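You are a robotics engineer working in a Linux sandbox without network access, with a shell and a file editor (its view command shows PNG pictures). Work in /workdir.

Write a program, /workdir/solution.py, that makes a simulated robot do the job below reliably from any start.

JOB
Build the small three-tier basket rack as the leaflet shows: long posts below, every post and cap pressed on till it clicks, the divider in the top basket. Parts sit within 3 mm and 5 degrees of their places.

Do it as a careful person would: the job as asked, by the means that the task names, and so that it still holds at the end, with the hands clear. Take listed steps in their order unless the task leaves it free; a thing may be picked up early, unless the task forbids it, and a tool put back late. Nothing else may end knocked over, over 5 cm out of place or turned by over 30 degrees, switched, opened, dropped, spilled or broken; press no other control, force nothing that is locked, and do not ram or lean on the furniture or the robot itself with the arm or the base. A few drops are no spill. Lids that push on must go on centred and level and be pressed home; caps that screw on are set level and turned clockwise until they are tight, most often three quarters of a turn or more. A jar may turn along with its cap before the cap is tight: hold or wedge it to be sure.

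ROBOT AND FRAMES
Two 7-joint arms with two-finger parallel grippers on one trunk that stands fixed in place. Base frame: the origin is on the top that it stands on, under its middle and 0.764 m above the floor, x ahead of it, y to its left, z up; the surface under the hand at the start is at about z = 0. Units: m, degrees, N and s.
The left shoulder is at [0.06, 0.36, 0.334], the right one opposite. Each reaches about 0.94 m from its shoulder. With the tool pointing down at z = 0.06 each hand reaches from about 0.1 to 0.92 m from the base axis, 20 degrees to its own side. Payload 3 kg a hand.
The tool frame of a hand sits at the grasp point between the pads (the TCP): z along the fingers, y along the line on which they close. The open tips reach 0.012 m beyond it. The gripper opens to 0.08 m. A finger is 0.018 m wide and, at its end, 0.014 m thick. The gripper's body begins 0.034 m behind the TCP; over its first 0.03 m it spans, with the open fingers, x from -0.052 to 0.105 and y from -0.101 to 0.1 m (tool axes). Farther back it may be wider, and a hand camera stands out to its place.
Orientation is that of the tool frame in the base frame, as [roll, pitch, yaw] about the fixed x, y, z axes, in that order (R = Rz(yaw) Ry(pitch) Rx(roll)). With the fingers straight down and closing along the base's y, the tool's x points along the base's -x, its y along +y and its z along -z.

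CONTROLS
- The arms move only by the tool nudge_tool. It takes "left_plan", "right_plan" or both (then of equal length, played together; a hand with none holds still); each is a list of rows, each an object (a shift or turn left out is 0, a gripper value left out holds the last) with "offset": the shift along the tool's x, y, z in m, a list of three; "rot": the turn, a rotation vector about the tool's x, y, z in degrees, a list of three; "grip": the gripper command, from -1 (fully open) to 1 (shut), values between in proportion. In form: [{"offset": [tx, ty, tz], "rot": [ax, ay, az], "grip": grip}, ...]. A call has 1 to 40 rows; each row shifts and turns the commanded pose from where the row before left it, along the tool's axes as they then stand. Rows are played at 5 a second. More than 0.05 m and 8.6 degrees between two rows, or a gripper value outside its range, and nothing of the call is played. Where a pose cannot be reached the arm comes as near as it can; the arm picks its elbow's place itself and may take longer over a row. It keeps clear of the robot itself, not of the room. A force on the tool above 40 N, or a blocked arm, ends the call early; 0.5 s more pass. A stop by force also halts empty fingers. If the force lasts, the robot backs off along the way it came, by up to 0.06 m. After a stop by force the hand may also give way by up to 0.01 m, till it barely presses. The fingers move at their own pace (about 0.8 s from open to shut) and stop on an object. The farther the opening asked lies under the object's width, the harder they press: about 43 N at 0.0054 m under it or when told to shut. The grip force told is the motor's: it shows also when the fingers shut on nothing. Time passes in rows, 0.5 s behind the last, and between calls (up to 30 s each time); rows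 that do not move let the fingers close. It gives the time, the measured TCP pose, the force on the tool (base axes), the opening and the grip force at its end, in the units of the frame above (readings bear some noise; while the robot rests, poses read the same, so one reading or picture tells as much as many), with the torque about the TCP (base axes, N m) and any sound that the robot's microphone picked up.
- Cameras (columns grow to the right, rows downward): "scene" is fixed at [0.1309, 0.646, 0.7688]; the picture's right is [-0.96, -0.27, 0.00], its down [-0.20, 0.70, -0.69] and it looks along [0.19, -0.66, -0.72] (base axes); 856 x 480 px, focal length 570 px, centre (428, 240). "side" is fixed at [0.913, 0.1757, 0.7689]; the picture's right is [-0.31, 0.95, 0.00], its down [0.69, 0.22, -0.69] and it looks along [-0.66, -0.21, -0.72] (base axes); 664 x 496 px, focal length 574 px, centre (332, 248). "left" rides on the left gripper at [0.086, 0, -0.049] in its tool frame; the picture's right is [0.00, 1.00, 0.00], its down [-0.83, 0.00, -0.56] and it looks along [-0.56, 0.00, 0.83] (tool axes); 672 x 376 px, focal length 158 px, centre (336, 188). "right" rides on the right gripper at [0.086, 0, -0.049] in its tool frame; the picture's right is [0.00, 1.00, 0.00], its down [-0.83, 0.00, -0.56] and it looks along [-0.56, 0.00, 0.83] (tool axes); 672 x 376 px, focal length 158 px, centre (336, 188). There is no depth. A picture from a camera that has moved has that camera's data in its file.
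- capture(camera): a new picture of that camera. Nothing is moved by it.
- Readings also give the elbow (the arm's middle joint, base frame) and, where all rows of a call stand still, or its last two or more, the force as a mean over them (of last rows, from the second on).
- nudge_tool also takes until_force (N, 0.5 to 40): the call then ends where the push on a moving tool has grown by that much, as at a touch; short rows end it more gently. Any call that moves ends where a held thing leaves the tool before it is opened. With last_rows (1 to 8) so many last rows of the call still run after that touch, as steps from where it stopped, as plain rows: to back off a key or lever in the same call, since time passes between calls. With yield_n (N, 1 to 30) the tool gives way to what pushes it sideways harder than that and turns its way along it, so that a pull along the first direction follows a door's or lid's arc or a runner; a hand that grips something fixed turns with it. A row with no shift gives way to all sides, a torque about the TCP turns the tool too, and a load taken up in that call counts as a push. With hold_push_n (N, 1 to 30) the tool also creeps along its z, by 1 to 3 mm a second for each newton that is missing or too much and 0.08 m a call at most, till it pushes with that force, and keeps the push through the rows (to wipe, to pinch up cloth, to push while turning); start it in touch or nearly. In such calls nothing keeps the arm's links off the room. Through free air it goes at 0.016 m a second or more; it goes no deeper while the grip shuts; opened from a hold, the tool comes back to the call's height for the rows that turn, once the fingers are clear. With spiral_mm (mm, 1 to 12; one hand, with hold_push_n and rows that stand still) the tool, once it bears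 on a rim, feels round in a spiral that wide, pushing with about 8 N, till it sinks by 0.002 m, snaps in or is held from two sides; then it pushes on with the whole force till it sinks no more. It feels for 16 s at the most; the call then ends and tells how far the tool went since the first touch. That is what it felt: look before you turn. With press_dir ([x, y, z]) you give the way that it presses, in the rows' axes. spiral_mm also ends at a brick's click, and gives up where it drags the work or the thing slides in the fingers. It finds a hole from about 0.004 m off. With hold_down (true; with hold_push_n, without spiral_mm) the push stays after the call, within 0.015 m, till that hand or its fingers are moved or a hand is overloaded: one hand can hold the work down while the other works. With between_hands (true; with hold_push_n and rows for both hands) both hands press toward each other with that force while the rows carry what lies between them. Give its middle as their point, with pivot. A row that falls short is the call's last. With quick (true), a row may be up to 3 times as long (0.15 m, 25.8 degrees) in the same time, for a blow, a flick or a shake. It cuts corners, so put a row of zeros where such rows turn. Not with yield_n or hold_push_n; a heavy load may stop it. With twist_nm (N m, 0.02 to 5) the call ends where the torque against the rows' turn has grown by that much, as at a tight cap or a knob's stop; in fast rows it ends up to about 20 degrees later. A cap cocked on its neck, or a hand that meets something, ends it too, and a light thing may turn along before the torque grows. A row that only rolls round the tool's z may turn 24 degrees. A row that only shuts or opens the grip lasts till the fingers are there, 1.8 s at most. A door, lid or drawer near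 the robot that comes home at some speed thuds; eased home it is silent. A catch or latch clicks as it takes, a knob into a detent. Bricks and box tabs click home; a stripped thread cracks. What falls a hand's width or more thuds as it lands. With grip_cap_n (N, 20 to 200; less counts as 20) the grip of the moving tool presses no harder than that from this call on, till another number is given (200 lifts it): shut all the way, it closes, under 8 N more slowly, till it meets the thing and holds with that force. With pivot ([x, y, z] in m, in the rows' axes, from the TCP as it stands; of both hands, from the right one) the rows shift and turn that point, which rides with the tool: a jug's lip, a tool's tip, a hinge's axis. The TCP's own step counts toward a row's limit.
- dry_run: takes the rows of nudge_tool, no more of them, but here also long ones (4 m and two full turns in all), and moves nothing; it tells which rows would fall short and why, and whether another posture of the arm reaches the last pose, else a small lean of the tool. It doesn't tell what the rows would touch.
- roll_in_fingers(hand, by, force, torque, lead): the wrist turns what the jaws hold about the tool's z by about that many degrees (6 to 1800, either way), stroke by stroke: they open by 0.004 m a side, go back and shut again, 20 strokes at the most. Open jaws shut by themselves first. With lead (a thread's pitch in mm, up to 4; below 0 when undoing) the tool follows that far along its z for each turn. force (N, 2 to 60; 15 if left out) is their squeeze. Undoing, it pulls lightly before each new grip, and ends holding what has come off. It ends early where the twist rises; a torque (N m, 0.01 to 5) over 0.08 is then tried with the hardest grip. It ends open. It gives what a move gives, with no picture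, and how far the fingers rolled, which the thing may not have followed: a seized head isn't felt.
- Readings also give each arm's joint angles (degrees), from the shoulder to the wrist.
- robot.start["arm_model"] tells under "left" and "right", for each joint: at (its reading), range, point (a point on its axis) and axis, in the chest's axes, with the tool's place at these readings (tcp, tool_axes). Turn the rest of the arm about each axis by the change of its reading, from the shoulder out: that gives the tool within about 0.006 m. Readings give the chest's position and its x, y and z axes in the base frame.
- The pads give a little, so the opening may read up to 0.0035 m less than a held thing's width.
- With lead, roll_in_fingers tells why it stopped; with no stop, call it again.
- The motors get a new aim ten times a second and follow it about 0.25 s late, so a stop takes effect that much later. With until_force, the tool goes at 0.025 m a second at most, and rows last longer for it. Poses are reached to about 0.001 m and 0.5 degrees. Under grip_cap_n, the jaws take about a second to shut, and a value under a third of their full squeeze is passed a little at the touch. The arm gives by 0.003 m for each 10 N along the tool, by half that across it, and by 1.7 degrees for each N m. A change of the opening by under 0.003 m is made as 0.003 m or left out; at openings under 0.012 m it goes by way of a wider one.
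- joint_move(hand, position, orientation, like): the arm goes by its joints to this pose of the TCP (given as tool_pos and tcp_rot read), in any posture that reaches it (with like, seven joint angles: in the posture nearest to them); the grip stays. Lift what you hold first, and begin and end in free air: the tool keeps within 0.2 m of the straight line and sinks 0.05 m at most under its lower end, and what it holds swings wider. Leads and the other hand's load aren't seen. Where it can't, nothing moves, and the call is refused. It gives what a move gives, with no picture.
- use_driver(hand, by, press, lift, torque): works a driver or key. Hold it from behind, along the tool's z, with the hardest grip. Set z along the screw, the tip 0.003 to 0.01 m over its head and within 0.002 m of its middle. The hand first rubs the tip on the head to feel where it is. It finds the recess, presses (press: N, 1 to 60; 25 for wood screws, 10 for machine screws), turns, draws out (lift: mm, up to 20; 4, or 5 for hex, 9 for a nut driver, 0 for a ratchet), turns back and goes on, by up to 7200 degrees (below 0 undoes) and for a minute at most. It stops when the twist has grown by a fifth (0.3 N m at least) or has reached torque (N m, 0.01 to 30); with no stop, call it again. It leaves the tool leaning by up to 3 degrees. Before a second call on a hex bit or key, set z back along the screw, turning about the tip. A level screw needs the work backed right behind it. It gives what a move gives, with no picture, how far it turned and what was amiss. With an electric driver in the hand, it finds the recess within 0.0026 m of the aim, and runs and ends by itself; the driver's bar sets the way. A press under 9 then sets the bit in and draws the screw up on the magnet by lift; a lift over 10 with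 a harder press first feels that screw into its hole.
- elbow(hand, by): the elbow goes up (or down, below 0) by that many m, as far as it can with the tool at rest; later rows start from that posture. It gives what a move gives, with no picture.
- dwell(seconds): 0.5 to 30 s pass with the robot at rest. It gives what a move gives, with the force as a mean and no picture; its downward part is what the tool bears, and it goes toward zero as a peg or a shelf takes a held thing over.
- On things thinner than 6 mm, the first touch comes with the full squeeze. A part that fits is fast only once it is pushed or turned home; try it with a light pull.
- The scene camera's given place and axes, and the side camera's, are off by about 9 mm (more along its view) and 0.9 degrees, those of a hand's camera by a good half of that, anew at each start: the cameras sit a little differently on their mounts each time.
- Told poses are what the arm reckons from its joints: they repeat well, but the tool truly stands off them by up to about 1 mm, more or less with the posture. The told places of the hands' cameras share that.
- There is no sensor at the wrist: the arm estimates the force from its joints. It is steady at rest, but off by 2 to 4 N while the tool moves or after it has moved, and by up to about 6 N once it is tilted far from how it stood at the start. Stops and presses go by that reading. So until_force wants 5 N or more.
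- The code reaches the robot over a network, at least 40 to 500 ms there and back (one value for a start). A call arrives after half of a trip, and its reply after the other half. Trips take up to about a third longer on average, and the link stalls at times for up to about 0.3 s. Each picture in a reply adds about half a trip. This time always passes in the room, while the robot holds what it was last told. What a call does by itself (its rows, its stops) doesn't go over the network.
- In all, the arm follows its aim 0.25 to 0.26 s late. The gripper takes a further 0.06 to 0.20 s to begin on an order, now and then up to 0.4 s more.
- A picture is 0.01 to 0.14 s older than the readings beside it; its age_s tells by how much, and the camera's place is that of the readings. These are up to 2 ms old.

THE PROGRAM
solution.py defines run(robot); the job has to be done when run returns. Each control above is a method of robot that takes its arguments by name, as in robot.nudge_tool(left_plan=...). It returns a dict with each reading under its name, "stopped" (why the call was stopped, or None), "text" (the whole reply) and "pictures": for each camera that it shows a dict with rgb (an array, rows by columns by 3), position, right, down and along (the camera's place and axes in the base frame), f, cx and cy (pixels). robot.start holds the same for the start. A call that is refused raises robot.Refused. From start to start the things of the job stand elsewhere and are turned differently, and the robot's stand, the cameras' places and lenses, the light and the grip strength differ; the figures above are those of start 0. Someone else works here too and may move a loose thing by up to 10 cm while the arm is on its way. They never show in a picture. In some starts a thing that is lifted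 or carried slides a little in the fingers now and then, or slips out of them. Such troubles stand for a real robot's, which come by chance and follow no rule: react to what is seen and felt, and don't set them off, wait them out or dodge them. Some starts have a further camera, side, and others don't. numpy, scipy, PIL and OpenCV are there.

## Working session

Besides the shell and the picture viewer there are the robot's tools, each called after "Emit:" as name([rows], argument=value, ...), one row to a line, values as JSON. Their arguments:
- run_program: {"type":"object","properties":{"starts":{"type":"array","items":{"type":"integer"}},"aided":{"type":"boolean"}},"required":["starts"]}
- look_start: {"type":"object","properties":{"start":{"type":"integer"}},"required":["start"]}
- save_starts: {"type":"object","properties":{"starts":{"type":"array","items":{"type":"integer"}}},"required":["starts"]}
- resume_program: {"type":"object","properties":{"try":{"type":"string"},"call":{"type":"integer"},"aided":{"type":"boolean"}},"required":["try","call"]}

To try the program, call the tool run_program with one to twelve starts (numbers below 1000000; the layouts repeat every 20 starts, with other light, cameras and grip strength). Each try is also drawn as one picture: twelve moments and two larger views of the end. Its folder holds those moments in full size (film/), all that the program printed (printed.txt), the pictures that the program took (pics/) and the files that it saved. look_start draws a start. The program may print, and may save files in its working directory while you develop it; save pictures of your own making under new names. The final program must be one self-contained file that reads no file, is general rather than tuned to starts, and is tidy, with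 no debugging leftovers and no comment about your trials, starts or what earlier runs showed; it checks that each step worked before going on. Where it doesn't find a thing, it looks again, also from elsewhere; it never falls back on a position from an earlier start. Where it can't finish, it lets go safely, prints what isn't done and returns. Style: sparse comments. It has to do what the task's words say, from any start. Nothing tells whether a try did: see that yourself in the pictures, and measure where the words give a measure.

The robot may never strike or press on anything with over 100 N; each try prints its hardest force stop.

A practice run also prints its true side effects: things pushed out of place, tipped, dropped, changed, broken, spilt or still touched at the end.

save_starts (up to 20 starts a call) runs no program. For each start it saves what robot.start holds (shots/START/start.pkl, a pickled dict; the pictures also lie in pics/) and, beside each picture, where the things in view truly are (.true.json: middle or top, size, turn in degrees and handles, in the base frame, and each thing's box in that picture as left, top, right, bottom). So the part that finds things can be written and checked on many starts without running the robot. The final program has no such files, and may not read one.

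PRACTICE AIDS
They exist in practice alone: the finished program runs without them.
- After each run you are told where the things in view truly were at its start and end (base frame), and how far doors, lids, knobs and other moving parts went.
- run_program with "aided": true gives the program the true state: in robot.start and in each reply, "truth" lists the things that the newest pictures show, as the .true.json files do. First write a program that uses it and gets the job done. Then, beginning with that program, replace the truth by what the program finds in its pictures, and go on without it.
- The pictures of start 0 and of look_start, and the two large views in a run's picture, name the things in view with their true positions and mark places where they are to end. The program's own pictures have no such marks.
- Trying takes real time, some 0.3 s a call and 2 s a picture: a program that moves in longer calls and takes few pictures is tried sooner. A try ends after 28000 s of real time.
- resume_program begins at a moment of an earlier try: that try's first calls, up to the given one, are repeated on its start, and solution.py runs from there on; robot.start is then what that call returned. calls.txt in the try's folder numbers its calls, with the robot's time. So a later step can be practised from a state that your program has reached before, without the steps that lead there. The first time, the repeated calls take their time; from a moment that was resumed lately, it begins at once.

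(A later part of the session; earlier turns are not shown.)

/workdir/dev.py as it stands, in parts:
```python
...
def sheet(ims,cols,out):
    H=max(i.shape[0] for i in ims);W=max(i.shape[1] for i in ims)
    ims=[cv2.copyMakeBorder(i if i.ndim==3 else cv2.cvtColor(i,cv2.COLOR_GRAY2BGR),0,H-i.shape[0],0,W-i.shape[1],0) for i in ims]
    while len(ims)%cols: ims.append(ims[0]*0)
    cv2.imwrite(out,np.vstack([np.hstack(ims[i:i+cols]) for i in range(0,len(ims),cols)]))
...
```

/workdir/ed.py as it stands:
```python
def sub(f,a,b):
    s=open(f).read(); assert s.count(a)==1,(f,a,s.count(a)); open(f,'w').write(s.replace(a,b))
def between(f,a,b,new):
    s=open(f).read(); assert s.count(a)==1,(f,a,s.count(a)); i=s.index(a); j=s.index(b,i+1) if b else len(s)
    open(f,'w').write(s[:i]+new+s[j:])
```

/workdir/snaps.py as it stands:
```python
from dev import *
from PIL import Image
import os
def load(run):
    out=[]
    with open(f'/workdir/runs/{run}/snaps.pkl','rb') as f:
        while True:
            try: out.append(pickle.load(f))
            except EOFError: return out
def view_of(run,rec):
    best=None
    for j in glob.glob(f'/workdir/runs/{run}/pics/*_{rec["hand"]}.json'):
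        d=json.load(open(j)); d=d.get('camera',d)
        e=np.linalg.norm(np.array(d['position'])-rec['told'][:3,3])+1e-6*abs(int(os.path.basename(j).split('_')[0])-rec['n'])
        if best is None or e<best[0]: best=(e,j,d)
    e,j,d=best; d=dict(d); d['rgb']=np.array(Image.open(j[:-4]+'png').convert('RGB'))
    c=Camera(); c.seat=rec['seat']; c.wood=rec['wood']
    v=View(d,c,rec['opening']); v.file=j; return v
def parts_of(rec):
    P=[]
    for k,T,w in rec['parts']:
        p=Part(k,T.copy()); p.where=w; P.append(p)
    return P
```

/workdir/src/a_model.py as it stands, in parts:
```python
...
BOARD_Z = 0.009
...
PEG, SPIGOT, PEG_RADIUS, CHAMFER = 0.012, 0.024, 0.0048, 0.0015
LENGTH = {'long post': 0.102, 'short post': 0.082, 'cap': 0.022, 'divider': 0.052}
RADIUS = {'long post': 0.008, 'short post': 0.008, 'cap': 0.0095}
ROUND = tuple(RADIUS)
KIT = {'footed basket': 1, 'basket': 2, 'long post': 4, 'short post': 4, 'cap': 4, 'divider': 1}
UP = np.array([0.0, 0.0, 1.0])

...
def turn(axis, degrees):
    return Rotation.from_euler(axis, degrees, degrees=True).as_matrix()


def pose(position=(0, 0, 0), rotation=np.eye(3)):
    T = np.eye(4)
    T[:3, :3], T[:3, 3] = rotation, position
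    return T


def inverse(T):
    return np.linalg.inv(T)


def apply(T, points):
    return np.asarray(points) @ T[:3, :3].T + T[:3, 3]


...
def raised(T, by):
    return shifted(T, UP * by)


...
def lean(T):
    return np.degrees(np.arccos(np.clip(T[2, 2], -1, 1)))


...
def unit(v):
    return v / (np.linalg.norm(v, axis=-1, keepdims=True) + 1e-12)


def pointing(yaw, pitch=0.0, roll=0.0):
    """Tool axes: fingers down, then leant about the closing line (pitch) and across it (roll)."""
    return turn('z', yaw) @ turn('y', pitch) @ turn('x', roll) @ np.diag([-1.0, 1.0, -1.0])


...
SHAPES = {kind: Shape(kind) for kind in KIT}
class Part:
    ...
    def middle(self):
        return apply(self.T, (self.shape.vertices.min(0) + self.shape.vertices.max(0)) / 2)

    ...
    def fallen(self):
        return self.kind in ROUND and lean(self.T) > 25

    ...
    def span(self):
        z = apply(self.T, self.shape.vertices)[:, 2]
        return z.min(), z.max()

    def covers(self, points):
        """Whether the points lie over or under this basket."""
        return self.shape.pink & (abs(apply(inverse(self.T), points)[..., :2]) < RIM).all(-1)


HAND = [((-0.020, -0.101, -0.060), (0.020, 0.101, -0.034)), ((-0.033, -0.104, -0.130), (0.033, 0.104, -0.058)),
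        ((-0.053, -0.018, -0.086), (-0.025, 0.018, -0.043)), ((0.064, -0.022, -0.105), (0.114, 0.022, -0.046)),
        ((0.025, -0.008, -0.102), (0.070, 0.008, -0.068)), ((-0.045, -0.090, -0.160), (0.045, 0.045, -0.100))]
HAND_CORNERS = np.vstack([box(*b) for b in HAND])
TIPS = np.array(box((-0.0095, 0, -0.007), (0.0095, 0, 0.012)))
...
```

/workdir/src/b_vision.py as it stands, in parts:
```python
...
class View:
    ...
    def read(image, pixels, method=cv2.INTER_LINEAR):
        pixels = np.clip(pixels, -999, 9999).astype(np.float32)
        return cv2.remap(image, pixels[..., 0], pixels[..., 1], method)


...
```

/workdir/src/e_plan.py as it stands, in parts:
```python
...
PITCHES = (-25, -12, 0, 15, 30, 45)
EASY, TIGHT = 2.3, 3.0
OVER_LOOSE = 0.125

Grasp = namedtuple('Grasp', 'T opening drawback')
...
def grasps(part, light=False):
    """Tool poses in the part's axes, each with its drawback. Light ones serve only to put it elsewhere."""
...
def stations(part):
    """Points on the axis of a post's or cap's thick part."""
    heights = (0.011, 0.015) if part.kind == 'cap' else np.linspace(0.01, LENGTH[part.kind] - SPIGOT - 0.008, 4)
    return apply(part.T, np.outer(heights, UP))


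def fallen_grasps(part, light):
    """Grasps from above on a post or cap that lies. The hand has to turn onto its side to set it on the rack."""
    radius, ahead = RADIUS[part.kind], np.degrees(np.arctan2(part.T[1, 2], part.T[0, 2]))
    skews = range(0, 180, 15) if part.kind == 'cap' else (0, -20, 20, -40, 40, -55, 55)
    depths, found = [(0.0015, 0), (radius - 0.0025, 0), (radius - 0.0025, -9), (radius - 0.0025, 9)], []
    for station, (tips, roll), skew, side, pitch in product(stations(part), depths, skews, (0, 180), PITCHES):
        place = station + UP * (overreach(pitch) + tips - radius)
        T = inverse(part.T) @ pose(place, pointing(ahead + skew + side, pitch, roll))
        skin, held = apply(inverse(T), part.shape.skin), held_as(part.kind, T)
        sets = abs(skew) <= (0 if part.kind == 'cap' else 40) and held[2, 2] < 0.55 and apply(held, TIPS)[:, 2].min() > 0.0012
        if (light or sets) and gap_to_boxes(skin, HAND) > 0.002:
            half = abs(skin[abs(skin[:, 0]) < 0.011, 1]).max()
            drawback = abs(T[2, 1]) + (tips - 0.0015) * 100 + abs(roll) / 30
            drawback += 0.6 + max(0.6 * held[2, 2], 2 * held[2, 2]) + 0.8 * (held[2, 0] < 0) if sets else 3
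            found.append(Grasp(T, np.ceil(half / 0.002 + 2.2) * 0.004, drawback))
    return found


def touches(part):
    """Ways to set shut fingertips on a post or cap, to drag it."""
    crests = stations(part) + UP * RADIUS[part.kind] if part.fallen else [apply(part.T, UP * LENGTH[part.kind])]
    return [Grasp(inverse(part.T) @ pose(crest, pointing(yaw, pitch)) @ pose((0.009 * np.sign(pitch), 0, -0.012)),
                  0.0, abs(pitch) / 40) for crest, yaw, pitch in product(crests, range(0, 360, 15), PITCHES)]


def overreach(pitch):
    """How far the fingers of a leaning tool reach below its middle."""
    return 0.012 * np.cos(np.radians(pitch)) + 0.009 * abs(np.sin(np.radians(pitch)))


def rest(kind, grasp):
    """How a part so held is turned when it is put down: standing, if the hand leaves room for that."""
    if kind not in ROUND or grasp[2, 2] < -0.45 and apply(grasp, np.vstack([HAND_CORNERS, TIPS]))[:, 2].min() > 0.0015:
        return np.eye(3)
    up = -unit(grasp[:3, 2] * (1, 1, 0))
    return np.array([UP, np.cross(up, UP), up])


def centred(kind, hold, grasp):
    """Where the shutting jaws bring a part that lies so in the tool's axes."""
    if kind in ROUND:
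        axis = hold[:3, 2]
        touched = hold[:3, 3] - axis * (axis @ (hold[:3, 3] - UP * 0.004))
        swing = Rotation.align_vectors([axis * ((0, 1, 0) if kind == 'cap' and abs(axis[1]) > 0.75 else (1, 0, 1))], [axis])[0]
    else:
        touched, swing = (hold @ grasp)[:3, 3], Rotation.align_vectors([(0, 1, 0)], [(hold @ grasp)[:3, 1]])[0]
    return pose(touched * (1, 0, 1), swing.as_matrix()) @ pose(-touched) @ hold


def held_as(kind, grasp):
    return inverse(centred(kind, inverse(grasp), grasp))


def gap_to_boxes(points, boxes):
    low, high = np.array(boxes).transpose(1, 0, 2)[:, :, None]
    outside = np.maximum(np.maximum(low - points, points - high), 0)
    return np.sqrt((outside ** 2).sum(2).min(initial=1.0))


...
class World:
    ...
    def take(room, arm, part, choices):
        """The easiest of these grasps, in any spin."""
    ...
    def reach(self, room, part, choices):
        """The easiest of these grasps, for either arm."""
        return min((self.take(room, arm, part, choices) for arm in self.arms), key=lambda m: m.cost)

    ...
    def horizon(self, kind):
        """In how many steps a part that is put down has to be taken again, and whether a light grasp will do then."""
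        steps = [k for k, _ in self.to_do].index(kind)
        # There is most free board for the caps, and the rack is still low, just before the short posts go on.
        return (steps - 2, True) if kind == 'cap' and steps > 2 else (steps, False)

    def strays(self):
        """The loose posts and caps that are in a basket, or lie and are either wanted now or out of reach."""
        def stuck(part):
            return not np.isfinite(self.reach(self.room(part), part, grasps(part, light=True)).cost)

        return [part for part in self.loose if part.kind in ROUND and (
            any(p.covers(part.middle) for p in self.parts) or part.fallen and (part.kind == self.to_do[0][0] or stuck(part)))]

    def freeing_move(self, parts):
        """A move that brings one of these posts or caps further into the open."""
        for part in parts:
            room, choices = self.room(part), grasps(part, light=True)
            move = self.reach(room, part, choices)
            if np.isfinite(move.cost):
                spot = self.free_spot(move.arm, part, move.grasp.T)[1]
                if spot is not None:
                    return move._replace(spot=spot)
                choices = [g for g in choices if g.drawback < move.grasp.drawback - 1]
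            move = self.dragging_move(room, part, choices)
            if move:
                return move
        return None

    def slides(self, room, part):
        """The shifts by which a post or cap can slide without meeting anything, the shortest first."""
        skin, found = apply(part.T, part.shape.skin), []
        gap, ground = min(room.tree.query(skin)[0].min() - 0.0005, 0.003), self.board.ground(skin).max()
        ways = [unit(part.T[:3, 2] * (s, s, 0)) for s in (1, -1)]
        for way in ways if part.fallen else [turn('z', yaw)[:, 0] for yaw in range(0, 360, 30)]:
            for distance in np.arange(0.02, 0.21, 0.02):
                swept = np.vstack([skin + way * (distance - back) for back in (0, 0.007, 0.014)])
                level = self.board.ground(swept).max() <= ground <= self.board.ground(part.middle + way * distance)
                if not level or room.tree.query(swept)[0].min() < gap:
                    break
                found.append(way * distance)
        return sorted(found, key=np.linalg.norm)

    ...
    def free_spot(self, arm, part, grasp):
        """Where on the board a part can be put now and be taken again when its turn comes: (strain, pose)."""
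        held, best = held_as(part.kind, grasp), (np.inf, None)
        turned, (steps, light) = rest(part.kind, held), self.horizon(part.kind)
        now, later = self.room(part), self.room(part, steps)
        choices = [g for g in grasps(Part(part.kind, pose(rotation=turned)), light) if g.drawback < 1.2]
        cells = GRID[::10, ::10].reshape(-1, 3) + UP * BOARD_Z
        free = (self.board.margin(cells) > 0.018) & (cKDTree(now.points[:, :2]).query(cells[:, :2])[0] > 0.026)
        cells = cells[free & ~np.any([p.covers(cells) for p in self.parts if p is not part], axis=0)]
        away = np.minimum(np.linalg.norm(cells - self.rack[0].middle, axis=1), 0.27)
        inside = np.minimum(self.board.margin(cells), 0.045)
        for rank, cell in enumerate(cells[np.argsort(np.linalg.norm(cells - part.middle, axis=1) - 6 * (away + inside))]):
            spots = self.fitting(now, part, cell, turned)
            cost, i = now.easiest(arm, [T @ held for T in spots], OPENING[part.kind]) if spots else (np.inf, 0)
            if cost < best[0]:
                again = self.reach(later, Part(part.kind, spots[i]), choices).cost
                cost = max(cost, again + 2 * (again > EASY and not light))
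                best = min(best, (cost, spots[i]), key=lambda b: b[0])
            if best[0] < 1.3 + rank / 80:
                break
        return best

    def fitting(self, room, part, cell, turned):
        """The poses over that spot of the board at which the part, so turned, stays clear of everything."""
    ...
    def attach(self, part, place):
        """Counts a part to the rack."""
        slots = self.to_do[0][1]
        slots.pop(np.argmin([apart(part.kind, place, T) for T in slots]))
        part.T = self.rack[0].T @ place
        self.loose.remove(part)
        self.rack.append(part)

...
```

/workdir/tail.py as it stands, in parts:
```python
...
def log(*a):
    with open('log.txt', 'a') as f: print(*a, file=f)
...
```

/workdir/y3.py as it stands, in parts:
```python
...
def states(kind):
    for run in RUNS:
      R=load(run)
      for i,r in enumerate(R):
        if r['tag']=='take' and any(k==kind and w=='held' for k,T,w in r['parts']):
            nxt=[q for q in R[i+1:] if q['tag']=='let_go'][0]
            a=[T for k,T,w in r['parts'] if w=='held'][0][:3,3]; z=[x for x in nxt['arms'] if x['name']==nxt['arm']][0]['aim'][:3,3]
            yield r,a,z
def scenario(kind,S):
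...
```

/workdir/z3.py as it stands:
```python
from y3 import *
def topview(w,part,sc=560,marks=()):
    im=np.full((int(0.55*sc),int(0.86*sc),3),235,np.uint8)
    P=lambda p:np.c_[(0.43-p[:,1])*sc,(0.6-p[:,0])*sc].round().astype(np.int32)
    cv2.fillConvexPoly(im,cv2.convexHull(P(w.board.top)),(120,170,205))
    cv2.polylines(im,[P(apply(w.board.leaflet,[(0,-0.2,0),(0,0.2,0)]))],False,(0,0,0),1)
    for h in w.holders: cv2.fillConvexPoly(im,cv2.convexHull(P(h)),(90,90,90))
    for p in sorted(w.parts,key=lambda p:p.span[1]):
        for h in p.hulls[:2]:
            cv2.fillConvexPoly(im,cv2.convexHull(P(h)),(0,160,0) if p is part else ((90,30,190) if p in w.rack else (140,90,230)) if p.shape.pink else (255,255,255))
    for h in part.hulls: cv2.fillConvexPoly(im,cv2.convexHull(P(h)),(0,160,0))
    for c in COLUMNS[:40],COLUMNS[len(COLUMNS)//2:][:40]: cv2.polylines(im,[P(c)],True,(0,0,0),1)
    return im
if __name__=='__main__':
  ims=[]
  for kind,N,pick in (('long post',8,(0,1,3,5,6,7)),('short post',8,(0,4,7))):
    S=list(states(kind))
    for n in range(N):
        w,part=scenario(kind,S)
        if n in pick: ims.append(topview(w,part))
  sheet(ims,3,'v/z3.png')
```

View /workdir/v/z2_long_post.png

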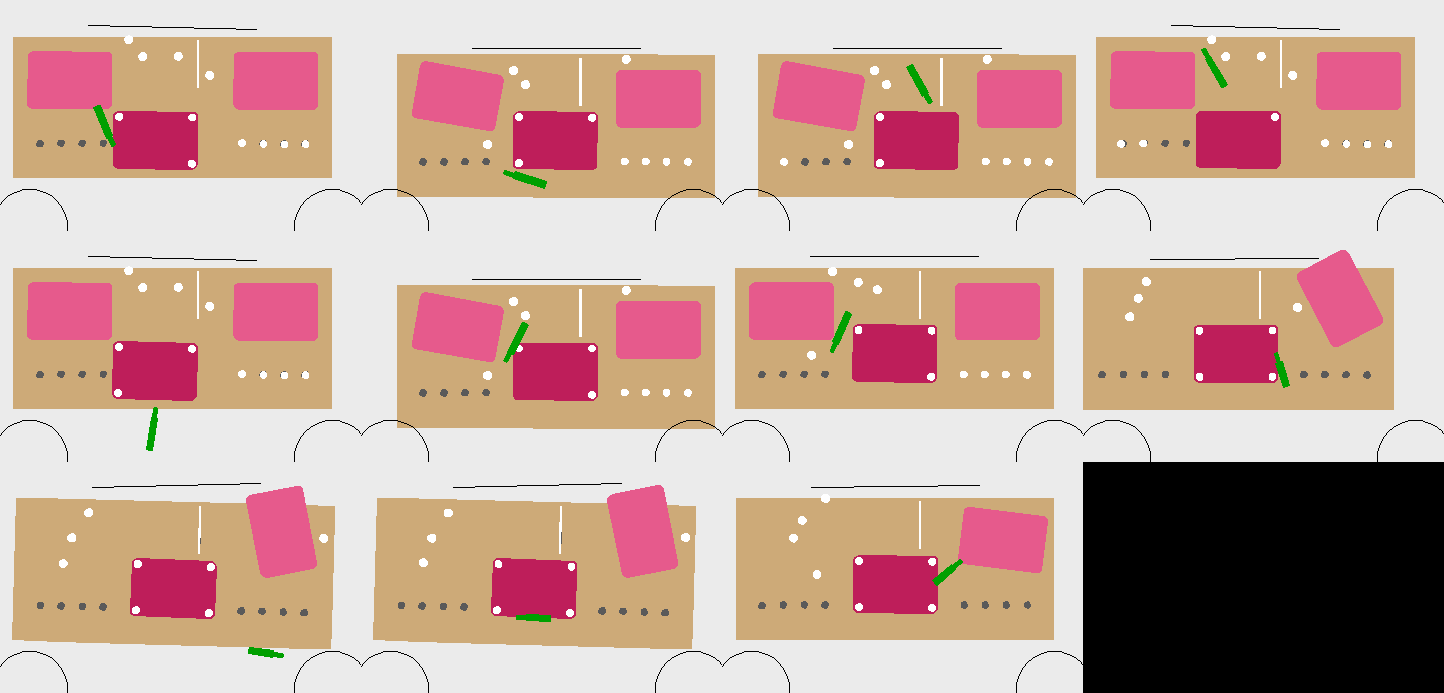

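View /workdir/v/z2_cap.png

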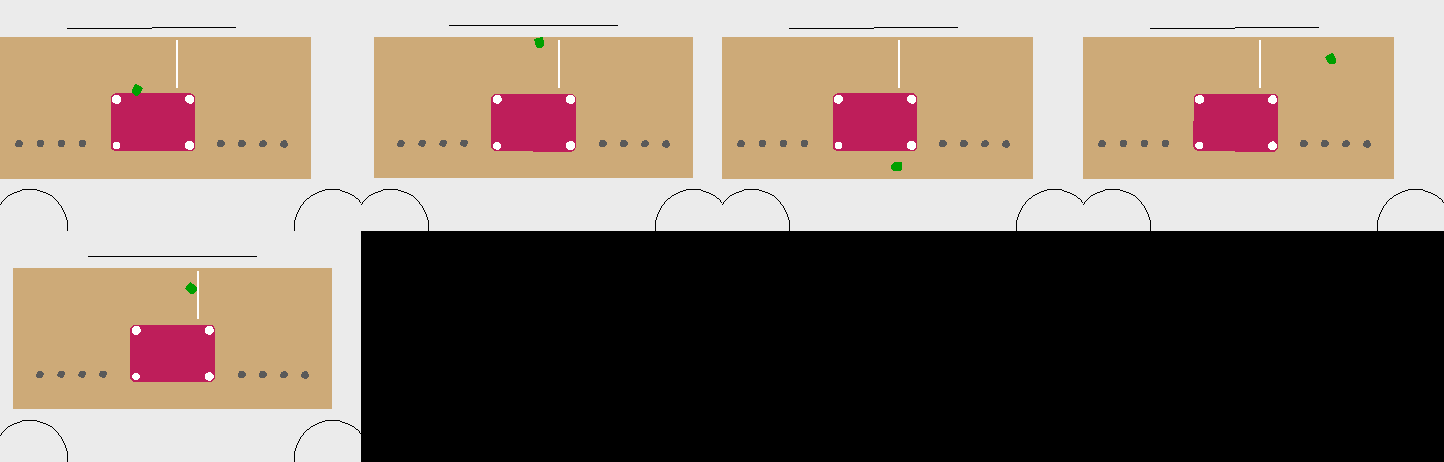

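```bash
cd /workdir; cat y3.py; sed -n 1,60p y1.py
```

```text
from fa import *
rng=np.random.default_rng(int(sys.argv[1]))
RUNS=['021_start%d'%s for s in (40,56,58,52,42,43)]
def states(kind):
    for run in RUNS:
      R=load(run)
      for i,r in enumerate(R):
        if r['tag']=='take' and any(k==kind and w=='held' for k,T,w in r['parts']):
            nxt=[q for q in R[i+1:] if q['tag']=='let_go'][0]
            a=[T for k,T,w in r['parts'] if w=='held'][0][:3,3]; z=[x for x in nxt['arms'] if x['name']==nxt['arm']][0]['aim'][:3,3]
            yield r,a,z
def scenario(kind,S):
    r,a,z=S[rng.integers(len(S))]; w=world_of(r); w.holders=r['holders']; part=[p for p in w.loose if p.where=='held'][0]; room=w.room(part)
    while True:
        c=a+(z-a)*rng.uniform(0,1)**1.5+rng.normal(size=3)*0.045; R=turn('z',rng.uniform(0,360))@turn('y',90)
        ax=c+np.outer(np.linspace(-0.5,0.5,7)*LENGTH[kind],R[:,2]); c[2]=w.board.ground(ax).max()+RADIUS[kind]
        part.T=pose(c-R[:,2]*LENGTH[kind]/2,R); sk=apply(part.T,part.shape.skin)
        if room.tree.query(sk)[0].min()<0.003 or apply(inverse(w.board.leaflet),sk)[:,0].max()>0: continue
        if any((p.shape.pink and p.span[0]<0.02 and (abs(apply(inverse(p.T),sk)[:,:2])<(0.085,0.053)).all(1).any()) for p in w.parts): continue
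        return w,part
def feasible(w,part,skews,tips,opening,pitches=(-25,-12,0,15,30,45),rolls=(0,),on_top=False):
    k=part.kind; hs=[0.011] if k=='cap' else np.linspace(0.008,LENGTH[k]-SPIGOT-0.006,5).tolist()+[LENGTH[k]-0.01]*on_top
    ahead=np.degrees(np.arctan2(part.T[1,2],part.T[0,2])); room=w.room(part)
    P=[pose(apply(part.T,UP*z)+UP*(overreach(p)+t-RADIUS[k]+abs(np.sin(np.radians(ro)))*(opening/2+0.0145)),pointing(ahead+s+side,p,ro)) for z,s,side,p,t,ro in product(hs,skews,(0,180),pitches,tips,rolls)]
    return any(np.isfinite(room.easiest(a,P,opening)[0]) for a in w.arms)
if __name__=='__main__':
  for kind in sys.argv[3:]:
    kind=kind.replace('_',' '); S=list(states(kind)); res=[]
    for n in range(int(sys.argv[2])):
        w,part=scenario(kind,S)
        if kind=='cap':
            a=feasible(w,part,range(0,180,15),[0.0015],0.032); b=a or feasible(w,part,range(0,180,10),[0.0015,0.006],0.030)
            c=b or feasible(w,part,range(0,180,10),[0.0015],0.030,rolls=(-10,10)); d=c
        else:
            a=feasible(w,part,(0,-20,20,-40,40),[0.0015],0.044); b=a or feasible(w,part,(0,-10,10),[0.0015,0.0055],0.028) or feasible(w,part,(-20,20,-30,30,-40,40),[0.0055],0.044)
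            c=b or feasible(w,part,(-50,50,-60,60),[0.0055],0.068); d=c
        e=d or feasible(w,part,range(0,180,10),[2*RADIUS[kind]],0.0,(-35,-25,-12,0,15,30,45,60),on_top=True)
        f=e or feasible(w,part,range(0,180,10),[2*RADIUS[kind]],0.0,(-25,0,30),rolls=(-20,20),on_top=True)
        res.append((a,b,c,e,f,w.board.margin(part.middle)>0))
    print(kind,'base,tips,skew/roll,touch,touch+roll,onboard',np.mean(res,0))
from snaps import *
ims=[]
for a in sys.argv[1:]:
    run,ns=a.split(':'); R=load(run)
    for n in map(int,ns.split(',')):
        r=[r for r in R if r['n']==n][0]; v=view_of(run,r); P=parts_of(r); held=[p for p in P if p.where=='held']
        h=held[0]; c=apply(v.tool,(0,0,0.008))
        T=inverse(v.tool)@h.T
        print(n,'foot in tool',(T[:3,3]*1000).round(1),'axis',T[:3,2].round(3),'world lean',round(lean(h.T),1),'tool pitch',round(np.degrees(np.arcsin(-v.tool[2,0])),1),'share',round(share([h],[v],P),2))
        ims.append(overlay(v,[p for p in P if p.where!='loose'],P,sc=3,crop=(c,60)))
sheet(ims,4,'v/y1.png')
```

```bash
cd /workdir; cat > /tmp/e2.py <<'EOF'
import sys; sys.path.insert(0,'/workdir')
from ed import *
f='/workdir/src/e_plan.py'
sub(f,"heights = (0.011, 0.015) if part.kind == 'cap' else np.linspace(0.01, LENGTH[part.kind] - SPIGOT - 0.008, 4)",
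      "heights = (0.010, 0.015) if part.kind == 'cap' else np.linspace(0.01, LENGTH[part.kind] - SPIGOT - 0.003, 4)")
between(f,"def fallen_grasps(","def touches(",'''def fallen_grasps(part, light):
    """Grasps from above on a post or cap that lies. Those that lean far towards its top let it be stood up."""
    radius, ahead = RADIUS[part.kind], np.degrees(np.arctan2(part.T[1, 2], part.T[0, 2]))
    skews = range(0, 180, 15) if part.kind == 'cap' else (0, -20, 20, -40, 40, -55, 55)
    depths, found = [(0.0015, 0), (radius - 0.0025, 0), (radius - 0.0025, -9), (radius - 0.0025, 9)], []
    for station, (tips, roll), skew, side, pitch in product(stations(part), depths, skews, (0, 180), PITCHES):
        z = max(station[2] - radius, part.span[0]) + tips + overreach(pitch)
        T = inverse(part.T) @ pose((*station[:2], z), pointing(ahead + skew + side, pitch, roll))
        skin, tilt = apply(inverse(T), part.shape.skin), lean(rest(part.kind, held_as(part.kind, T)))
        stands = tilt < TOPPLE and abs(T[2, 1]) < 0.4
        if (light or stands) and gap_to_boxes(skin, HAND) > 0.002:
            half = abs(skin[abs(skin[:, 0]) < 0.011, 1]).max()
            drawback = abs(T[2, 1]) + (tips - 0.0015) * 100 + abs(roll) / 30 + (0 if stands else max(tilt, 90) / 30)
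            found.append(Grasp(T, np.ceil(half / 0.002 + 2.2) * 0.004, drawback))
    return found


''')
between(f,"def rest(","def centred(",'''def rest(kind, grasp):
    """How a part so held is turned when it is put down: as nearly upright as the hand allows, or else lying."""
    if kind not in ROUND:
        return np.eye(4)
    # A cap that is let go a little tilted rights itself, and it can rest on any part of its dome.
    tilts = np.array([0, 10, 20, *range(90, 181, 10)] if kind == 'cap' else [0, 90])
    axis = grasp[:3, 0 if abs(grasp[2, 1]) > 0.75 else 1] * (1, 1, 0)
    turns = Rotation.from_rotvec(np.outer(np.c_[tilts, -tilts], unit(axis)), degrees=True).as_matrix()
    ups = turns[:, 2].T
    tips, hand, own = ((points @ ups).min(0) for points in (apply(grasp, TIPS), apply(grasp, HAND_CORNERS), SHAPES[kind].vertices))
    room = np.minimum.reduce([tips - own - 0.001, hand - own - 0.004, -0.4 - grasp[:3, 2] @ ups])
    return pose(rotation=turns[np.minimum(room, 0).argmax()])


''')
sub(f,"EASY, TIGHT = 2.3, 3.0\n","EASY, TIGHT = 2.3, 3.0\n")
sub('/workdir/src/a_model.py',"lean(self.T) > 25","lean(self.T) > TOPPLE")
sub('/workdir/src/a_model.py',"ROUND = tuple(RADIUS)\n","ROUND = tuple(RADIUS)\nTOPPLE = 25\n")
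EOF
python3 /tmp/e2.py; cat > /tmp/t1.py <<'EOF'
import sys; sys.path.insert(0,'/workdir')
from dev import *
for kind,tilt in (('cap',90),('cap',110),('cap',135),('cap',180),('long post',90),('short post',90)):
    p=Part(kind,pose(rotation=turn('y',tilt))); p.T=raised(p.T,-p.span[0]); t=time.time()
    G=grasps(p,True); print(kind,tilt,len(G),round(time.time()-t,1))
    out={}
    for g in G:
        T=p.T@g.T
        if abs(T[0,1])<0.01 and abs(T[2,1])<0.01:
            out.setdefault((round(T[1,1]),round(np.degrees(np.arcsin(T[2,0])))),[]).append(round(lean(rest(kind,held_as(kind,g.T)))))
    for k in sorted(out): print('   ',k,out[k])
EOF
python3 /tmp/t1.py
```

```text
cap 90 1152 0.3
    (-1, -25) [90, 20, 20, 20]
    (-1, -12) [90, 90, 90, 90]
    (-1, 0) [90, 90, 90, 90]
    (-1, 15) [90, 90, 90, 90]
    (-1, 30) [90, 90, 90, 90]
    (-1, 45) [90, 90, 90, 90]
    (1, -25) [90, 90, 90, 90]
    (1, -12) [90, 90, 90, 90]
    (1, 0) [90, 90, 90, 90]
    (1, 15) [90, 90, 90, 90]
    (1, 30) [90, 90, 90, 90]
    (1, 45) [90, 20, 20, 20]
cap 110 1152 0.3
    (-1, -25) [90, 90, 90, 90]
    (-1, -12) [90, 90, 90, 90]
    (-1, 0) [110, 90, 110, 90]
    (-1, 15) [110, 90, 110, 90]
    (-1, 30) [100, 90, 100, 90]
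    (-1, 45) [110, 110, 110, 110]
    (1, -25) [110, 110, 110, 110]
    (1, -12) [110, 100, 110, 100]
    (1, 0) [110, 90, 110, 90]
    (1, 15) [90, 90, 90, 90]
    (1, 30) [90, 90, 90, 90]
    (1, 45) [90, 90, 90, 90]
cap 135 1152 0.3
    (-1, -25) [100, 90, 100, 90]
    (-1, -12) [110, 90, 110, 90]
    (-1, 0) [130, 90, 130, 90]
    (-1, 15) [120, 100, 130, 100]
    (-1, 30) [120, 120, 120, 120]
    (-1, 45) [130, 130, 140, 130]
    (1, -25) [140, 130, 140, 130]
    (1, -12) [120, 120, 140, 120]
    (1, 0) [130, 110, 130, 110]
    (1, 15) [110, 100, 110, 100]
    (1, 30) [100, 90, 90, 90]
    (1, 45) [90, 90, 90, 90]
cap 180 1152 0.3
    (-1, -25) [140, 120, 150, 130]
    (-1, -12) [150, 120, 160, 130]
    (-1, 0) [160, 130, 180, 140]
    (-1, 15) [140, 140, 160, 140]
    (-1, 30) [130, 130, 140, 130]
    (-1, 45) [130, 120, 130, 120]
    (1, -25) [140, 120, 150, 130]
    (1, -12) [150, 120, 160, 130]
    (1, 0) [160, 130, 180, 140]
    (1, 15) [140, 140, 160, 140]
    (1, 30) [130, 130, 140, 130]
    (1, 45) [130, 120, 130, 120]
long post 90 1318 0.5
    (-1, -25) [90, 90, 90, 90, 0, 0, 0, 0]
    (-1, -12) [90, 90, 90, 90, 90, 90, 90, 90]
    (-1, 0) [90, 90, 90, 90, 90, 90, 90, 90]
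    (-1, 15) [90, 90, 90, 90, 90, 90, 90, 90]
    (-1, 30) [90, 90, 90, 90, 90, 90, 90, 90]
    (-1, 45) [90, 90, 90, 90, 90, 90]
    (1, -25) [90, 90, 90, 90, 90, 90, 90, 90]
    (1, -12) [90, 90, 90, 90, 90, 90, 90, 90]
    (1, 0) [90, 90, 90, 90, 90, 90, 90, 90]
    (1, 15) [90, 90, 90, 90, 90, 90, 90, 90]
    (1, 30) [90, 90, 90, 90, 90, 90, 90, 90]
    (1, 45) [0, 0, 0, 0]
short post 90 1338 0.4
    (-1, -25) [90, 90, 90, 90, 0, 0, 0, 0]
    (-1, -12) [90, 90, 90, 90, 90, 90, 90, 90]
    (-1, 0) [90, 90, 90, 90, 90, 90, 90, 90]
    (-1, 15) [90, 90, 90, 90, 90, 90, 90, 90]
    (-1, 30) [90, 90, 90, 90, 90, 90, 90, 90]
    (-1, 45) [90, 90, 90, 90, 90, 90, 90, 90]
    (1, -25) [90, 90, 90, 90, 90, 90, 90, 90]
    (1, -12) [90, 90, 90, 90, 90, 90, 90, 90]
    (1, 0) [90, 90, 90, 90, 90, 90, 90, 90]
    (1, 15) [90, 90, 90, 90, 90, 90, 90, 90]
    (1, 30) [90, 90, 90, 90, 90, 90, 90, 90]
    (1, 45) [90, 90, 90, 90, 0, 0]
```

```bash
cd /workdir; cat > /tmp/e3.py <<'EOF'
import sys; sys.path.insert(0,'/workdir')
from ed import *
f='/workdir/src/e_plan.py'
sub(f,"stands = tilt < TOPPLE and","stands = tilt < 45 and")
sub(f,"(0 if stands else max(tilt, 90) / 30)","(tilt / 100 if stands else max(tilt, 90) / 30)")
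sub(f,"[0, 10, 20, *range(90, 181, 10)]","[0, 10, 20, 30, *range(90, 181, 10)]")
sub('/workdir/src/a_model.py',"lean(self.T) > TOPPLE","lean(self.T) > 25")
sub('/workdir/src/a_model.py',"TOPPLE = 25\n","")
sub(f,"def centred(","""def settled(part, T):
    \"\"\"The part as it will rest when it is let go at that pose.\"\"\"
    return Part(part.kind, pose((*T[:2, 3], BOARD_Z)) if part.kind in ROUND and lean(T) < 45 else T)


def centred(""")
between(f,"    def strays(self):","    def slides(",'''    def strays(self):
        """The loose posts and caps that lie, or are in a basket."""
        return [part for part in self.loose if part.kind in ROUND
                and (part.fallen or any(p.covers(part.middle) for p in self.parts))]

    def freeing_move(self, part):
        """A move that stands a post or cap up in the open, or else lays it where that can be done."""
        room = self.room(part)
        for light in (False, True):
            choices = grasps(part, light)
            moves = [self.take(room, arm, part, [g for g in choices if (g.T[2, 0] > 0) == sense])
                     for arm, sense in product(self.arms, (True, False))]
            moves = sorted((m for m in moves if np.isfinite(m.cost)), key=lambda m: m.cost)
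            for move in moves:
                spot = self.free_spot(move.arm, part, move.grasp.T)[1]
                if spot is not None:
                    return move._replace(spot=spot)
            if moves:
                break
        return None

''')
sub(f,"choices = [g for g in grasps(Part(part.kind, pose(rotation=turned)), light) if g.drawback < 1.2]",
      "choices = grasps(settled(part, turned), light or lean(turned) > 95)\n        easiest = min(g.drawback for g in choices)\n        choices = [g for g in choices if g.drawback < easiest + 1.2]")
sub(f,"spots = self.fitting(now, part, cell, turned)","spots = self.fitting(now, part, cell, turned[:3, :3])")
sub(f,"again = self.reach(later, Part(part.kind, spots[i]), choices).cost","again = self.reach(later, settled(part, spots[i]), choices).cost - easiest")
sub(f,"""        turned, (steps, light) = rest(part.kind, held), self.horizon(part.kind)
""","""        turned = rest(part.kind, held)
        steps, light = self.horizon(part.kind) if lean(turned) < 45 else (0, False)
""")
EOF
python3 /tmp/e3.py; cat > z2.py <<'EOF'
from z3 import *
import time
def chain(w,part):
    out=[]; t=time.time()
    for n in range(24):
        kind=w.to_do[0][0]; m=None
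        if part.fallen:
            m=w.freeing_move(part)
            if not m:
                R=w.room(part); out.append('n' if np.isfinite(w.reach(R,part,grasps(part,True)).cost) else 'x')
                if out[-1]=='x': return False,out+[f'({time.time()-t:.0f}s)']
        else: return True,out+[f'({time.time()-t:.0f}s)']
        if not m:
            if kind!=part.kind:
                while w.to_do[0][1]:
                    o=[p for p in w.loose if p.kind==kind]; w.attach(min(o,key=lambda p:abs(p.middle[1]-0.3)),w.to_do[0][1][0])
                w.to_do.pop(0); out.append('|'); continue
            o=[p for p in w.loose if p is not part and p.kind==kind]
            if not o: return False,out+[f'({time.time()-t:.0f}s)']
            out.append('.'); w.attach(min(o,key=lambda p:np.linalg.norm(p.middle-w.rack[0].middle)),w.to_do[0][1][0]); continue
        out.append(f"{'stand%.0f'%lean(m.spot) if lean(m.spot)<45 else 'lay'}{m.arm.name[0]}{m.cost:.1f}p{np.degrees(np.arcsin((part.T@m.grasp.T)[2,0])):.0f}")
        m.part.T=settled(part,m.spot).T
    return False,out
if __name__=='__main__':
  ims=[]
  for kind in sys.argv[3:]:
    kind=kind.replace('_',' '); S=list(states(kind)); res=[]
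    for n in range(int(sys.argv[2])):
        w,part=scenario(kind,S); w.to_do=[(k,list(T)) for k,T in w.to_do]; at=(part.middle*1000).round(); n0=len(w.rack); ok,out=chain(w,part); res.append(ok)
        print(kind,n0,at,ok,' '.join(out),flush=True)
        if not ok: ims.append(topview(w,part,420)); sheet(list(ims),4,f'v/z2_{sys.argv[3]}.png')
    print(kind,np.mean(res))
EOF
export OMP_NUM_THREADS=1 OPENBLAS_NUM_THREADS=1; (timeout 500 python3 z2.py 1 24 cap > z2a.txt 2>&1 &) ; timeout 500 python3 z2.py 2 14 long_post short_post > z2b.txt 2>&1; sleep 5; cat z2a.txt z2b.txt
```

```text
cap 12 [385. 106.  18.] False x (6s)
cap 14 [ 398. -104.   18.] True stand20l0.8p45 (1s)
cap 6 [498.   6.  18.] True stand30r6.4p-0 (2s)
cap 13 [265. 224.  18.] True layr3.6p15 stand30r1.4p-12 (6s)
cap 11 [455. 166.  18.] True layl6.6p30 stand30l1.4p-12 (4s)
cap 12 [424. 202.  18.] True stand20l1.0p-25 (1s)
cap 1 [480.  42.  18.] True layl7.8p0 n | stand30r2.8p-12 (17s)
cap 6 [489. 139.  18.] True layl6.1p-0 stand30l1.3p-12 (3s)
cap 13 [409. 275.  18.] True stand20l1.1p-25 (1s)
cap 11 [444. 278.  18.] True stand30l1.4p-12 (1s)
cap 6 [407. 264.  18.] True stand30l1.9p30 (1s)
cap 13 [204.  16.  18.] False x (5s)
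cap 6 [428. 149.  18.] True stand30l1.1p-12 (1s)
cap 11 [379. 221.  18.] True stand20r2.2p45 (1s)
cap 14 [ 445. -150.   18.] True stand30r1.7p-12 (1s)
cap 1 [464. -25.  18.] True layr6.3p15 n | layr4.2p-12 stand30r2.2p-12 (26s)
cap 12 [476. 140.  18.] True layl7.4p15 stand30l1.1p-12 (6s)
cap 13 [419. 190.  18.] True layl3.7p30 stand30l1.0p-12 (7s)
cap 12 [374. 245.  18.] True stand30l3.7p-12 (1s)
cap 14 [439. 191.  18.] True stand20l1.0p45 (1s)
cap 11 [407. 246.  18.] True stand20l1.0p-25 (2s)
cap 11 [290. 120.  18.] False x (5s)
cap 12 [358. 166.  18.] True layl4.3p45 stand30l1.5p30 (5s)
cap 6 [479. 148.  18.] True layl4.0p0 stand30r1.0p-12 (4s)
cap 0.875
long post 1 [300. 181.  17.] False x (4s)
long post 3 [176.  41.  17.] False x (4s)
long post 3 [207. 156.  17.] False layr5.3p15 n . n (22s)
long post 2 [182. 277.  17.] False x (4s)
long post 3 [271. 271.  17.] False n . layr4.1p0 n (15s)
long post 2 [288. 263.  17.] False x (4s)
long post 4 [130.  68.  17.] False x (6s)
long post 2 [283. 193.  17.] True layr3.6p15 stand0l3.3p-25 (7s)
long post 1 [318.  73.  17.] False x (3s)
long post 4 [304. 281.  17.] False layl6.8p-25 n (17s)
long post 4 [271. 263.  17.] True stand0r2.8p-25 (1s)
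long post 3 [359. 150.  17.] False x (4s)
long post 2 [303. 214.  17.] False n . n . n (13s)
long post 2 [149. 119.  17.] True layr4.9p30 n . n . stand0r4.1p-25 (15s)
long post 0.21428571428571427
short post 8 [271. -41.  17.] False x (4s)
short post 9 [ 185. -214.   17.] False x (4s)
short post 6 [ 146. -202.    8.] False x (1s)
short post 7 [ 205. -209.   17.] True layl4.8p0 stand0r1.9p-25 (6s)
short post 8 [385. 177.  17.] True layr4.3p-25 stand0l1.0p-25 (4s)
short post 9 [230.  20.  17.] False x (4s)
short post 8 [ 166. -213.   17.] True stand0l5.2p-25 (5s)
short post 7 [ 259. -260.   17.] True layl6.6p-0 stand0r1.5p45 (4s)
short post 7 [207. -69.  17.] False x (5s)
short post 7 [ 313. -135.   17.] True layl5.7p0 stand0l1.6p-25 (7s)
short post 8 [ 216. -102.   17.] False x (4s)
short post 7 [ 196. -170.   17.] True layl6.0p-12 stand0r0.6p-25 (6s)
short post 8 [ 279. -318.   17.] True layl4.4p-12 stand0l0.8p-25 (6s)
short post 6 [ 339. -107.   17.] False x (4s)
short post 0.5
```

```bash
cd /workdir; for d in runs/01[0-9]* runs/020* runs/021*; do [ -f $d/log.txt ] && { n=$(grep -c -i "left the tool\|slipped\|has left the fingers" $d/log.txt); [ $n -gt 0 ] && { echo "== $d $(grep -c INJECT $d/log.txt) takes $(grep -c '^take' $d/log.txt)"; grep -i -B0 "left the tool\|slipped\|has left the fingers\|leaves the tool" $d/log.txt | cut -c1-210 | head -6; }; }; done; ls runs | wc -l; ls runs/021_start40
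```

```text
== runs/013_start2 0 takes 6
  #196 t332 r14 [333.6 236.4 248.6] F[ 0.7  1.9 -1.8] w0.0  [ 35  26  37 102 -30  57  -3] stopped in row 6 (right hand): the held thing left the tool; the commanded pose is now the measured one
TROUBLE in mount: right arm: stopped in row 6 (right hand): the held thing left the tool; the commanded pose is now the measured one
--
  #270 t439 r2 [378.2  13.9 226.3] F[-0.9  2.1  0.1] w0.0   stopped in row 2 (right hand): the held thing left the tool; the commanded pose is now the measured one
TROUBLE in mount: right arm: stopped in row 2 (right hand): the held thing left the tool; the commanded pose is now the measured one
== runs/016_start0 0 takes 11
  #228 t303 r3 [347.3 264.3  85.3] F[0.2 0.  1.2] w0.0   stopped in row 3 (right hand): the held thing left the tool; the commanded pose is now the measured one
== runs/016_start2 0 takes 15
  #260 t383 r11 [255.1 253.4 139.2] F[ 0.1 -0.3  0.2] w0.0  [  50   36   24   98   -9   56 -136] heard: thud | stopped in row 9 (right hand): the held thing left the tool; the commanded pose is now the measured
TROUBLE in stand: right arm: stopped in row 9 (right hand): the held thing left the tool; the commanded pose is now the measured one
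--
  #477 t716 r3 [ 471.8 -297.9   85.4] F[-0.2  1.8 -2.6] w0.0   stopped in row 3 (right hand): the held thing left the tool; the commanded pose is now the measured one
--
  #580 t860 r10 [305.1  17.9 320. ] F[ 0.6  1.  -1. ] w0.0  [  42  -16   15  138    0   58 -182] stopped in row 6 (right hand): the held thing left the tool; the commanded pose is now the measured one
== runs/016_start7 0 takes 25
  #150 t271 r18 [253.9 138.7 197. ] F[-2.1  0.1  0.1] w0.0  [ 59   9  10 130  -2  42 -37] heard: thud | stopped in row 5 (right hand): the held thing left the tool; the commanded pose is now the measured one
TROUBLE in mount: right arm: stopped in row 5 (right hand): the held thing left the tool; the commanded pose is now the measured one
== runs/018_start14 8 takes 8
  note right arm: the held thing left the tool
--
  note right arm: the held thing left the tool
--
  note right arm: the held thing left the tool
--
== runs/018_start3 8 takes 9
  note right arm: the held thing left the tool
--
  note right arm: the held thing left the tool
--
  note right arm: the held thing left the tool
--
== runs/018_start5 7 takes 9
  note right arm: the held thing left the tool
--
  note right arm: the held thing left the tool
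--
  note left arm: the held thing left the tool
--
== runs/018_start6 8 takes 9
  note right arm: the held thing left the tool
--
  note right arm: the held thing left the tool
--
  note left arm: the held thing left the tool
--
== runs/019_start1 0 takes 19
  #297 t429 r13 [325.8 112.8 248.2] F[0.8 2.  2.3] w0.0  [  43    8   20  122  -13   57 -141] stopped in row 8 (right hand): the held thing left the tool; the commanded pose is now the measured one
TROUBLE in mount: right arm: stopped in row 8 (right hand): the held thing left the tool; the commanded pose is now the measured one
== runs/020_start2 0 takes 10
  #21 t38 l6 [ 422.6 -183.1   66.4] F[-0.6  0.5 -1. ] w0.0   stopped in row 6 (left hand): the held thing left the tool; the commanded pose is now the measured one
== runs/020_start22 0 takes 10
  #114 t166 l6 [ 417.2 -148.4   66.7] F[0.2 0.1 1.4] w0.0   stopped in row 6 (left hand): the held thing left the tool; the commanded pose is now the measured one
== runs/021_start41 0 takes 19
  #486 t707 l13 [ 380.3 -305.3  261.2] F[ 1.8 -0.1 -3.6] w0.0  [61 39  5 72 -3 69 96] heard: thud | stopped in row 13 (left hand): the held thing left the tool; the commanded pose is now the measured one
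--
  #890 t1257 l7 [510.2  77.6 236.4] F[ 2.3 -1.4 -3.1] w0.0   heard: thud | stopped in row 6 (left hand): the held thing left the tool; the commanded pose is now the measured one
TROUBLE in mount: left arm: stopped in row 6 (left hand): the held thing left the tool; the commanded pose is now the measured one
== runs/021_start47 0 takes 21
  #127 t256 l11 [422.2 -68.1 151.6] F[-1.   0.7  0.6] w0.0  [ 28  20  24 122 -26  45 -42] heard: thud | stopped in row 6 (left hand): the held thing left the tool; the commanded pose is now the measured one
TROUBLE in put_down: left arm: stopped in row 6 (left hand): the held thing left the tool; the commanded pose is now the measured one
== runs/021_start57 0 takes 14
  #513 t782 l5 [477.6 131.3 140.9] F[ 1.  -1.  -0.2] w0.0   heard: thud | stopped in row 4 (left hand): the held thing left the tool; the commanded pose is now the measured one
TROUBLE in put_down: left arm: stopped in row 4 (left hand): the held thing left the tool; the commanded pose is now the measured one
73
calls.txt
film
film.png
log.txt
pics
printed.txt
snaps.pkl
solution.py
```

```bash
cd /workdir; python3 - <<'EOF'
import re,glob
for d in sorted(glob.glob('runs/01[3-79]*')+glob.glob('runs/02[0-2]*')):
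    try: L=open(d+'/log.txt').read().splitlines()
    except OSError: continue
    take=None; held=False; inj=False; tt=0; n=0; drops=[]
    for i,l in enumerate(L):
        m=re.match(r'  #(\d+) t(\d+) \S+ \[([^\]]*)\] .*w(\d+\.\d)',l)
        if l.startswith('take'): take=l; held=False; inj=False; n+=1
        if l.startswith('let_go'): take=None
        if 'INJECT' in l: inj=True
        if m and take:
            w=float(m[4])
            if not held and 1.5<w<24 and re.search(r'#\d+ t\d+ [lr]1 ',l) and w<float(re.findall(r'open (\d+)',take)[0] if 'open' in take else 25)-4: held=True; tt=int(m[2])
            elif held and w<0.5:
                if not inj: drops.append(f"   {take[5:38]} after {int(m[2])-tt}s at [{m[3]}] #{m[1]} {'thud' if 'thud' in l else ''}")
                take=None
    if drops or n>12: print(d,'takes',n); [print(x) for x in drops]
EOF
```

```text
runs/013_start1 takes 14
runs/013_start2 takes 6
   basket [409.  261.7  31.9] right  after 3s at [333.6 236.4 248.6] #196 
   basket [330.8 292.5  32.4] right  after 72s at [378.2  13.9 226.3] #270 
runs/013_start3 takes 18
runs/016_start0 takes 11
   basket [410.7 265.4  32.7] right  after 1s at [347.3 264.3  85.3] #228 
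runs/016_start10 takes 17
runs/016_start11 takes 24
runs/016_start2 takes 15
   cap [296.3 180.8  20.4] right cos after 4s at [255.1 253.4 139.2] #260 thud
   basket [ 435.3 -243.    32. ] rig after 1s at [ 471.8 -297.9   85.4] #477 
   basket [ 435.8 -241.    31.8] rig after 106s at [305.1  17.9 320. ] #580 
runs/016_start4 takes 19
runs/016_start7 takes 25
   long post [253.9 153.9  60.1] rig after 3s at [253.9 138.7 197. ] #150 thud
runs/016_start8 takes 26
runs/019_start1 takes 19
   basket [408.2 189.8  33. ] right  after 5s at [325.8 112.8 248.2] #297 
runs/019_start7 takes 28
runs/020_start2 takes 10
   basket 1 0.17451253398439032 [ 0. after 8s at [ 422.6 -183.1   66.4] #21 
runs/020_start22 takes 10
   basket 0 0.15201958548480987 [0.  after 7s at [ 417.2 -148.4   66.7] #114 
runs/021_start40 takes 18
runs/021_start41 takes 19
   short post [ 254.  -369.3   50.5] after 17s at [ 380.3 -305.3  261.2] #486 thud
   cap [510.3  77.9  20.5] left cost after 3s at [510.2  77.6 236.4] #890 thud
runs/021_start42 takes 21
runs/021_start43 takes 20
runs/021_start45 takes 15
runs/021_start47 takes 21
   cap [ 296.2 -232.3   20.8] left c after 7s at [422.2 -68.1 151.6] #127 thud
runs/021_start49 takes 18
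runs/021_start52 takes 18
runs/021_start53 takes 20
runs/021_start56 takes 19
runs/021_start57 takes 14
   cap [459.6  32.2  20.3] left cost after 5s at [477.6 131.3 140.9] #513 thud
runs/021_start58 takes 21
runs/022_start0 takes 6
   cap [448.    6.4  20.9] right cos after 2s at [448.1   5.3  60.2] #136 
   long post [346.8 182.1  20.1] rig after 42s at [309.5 163.6 158.1] #255 
```

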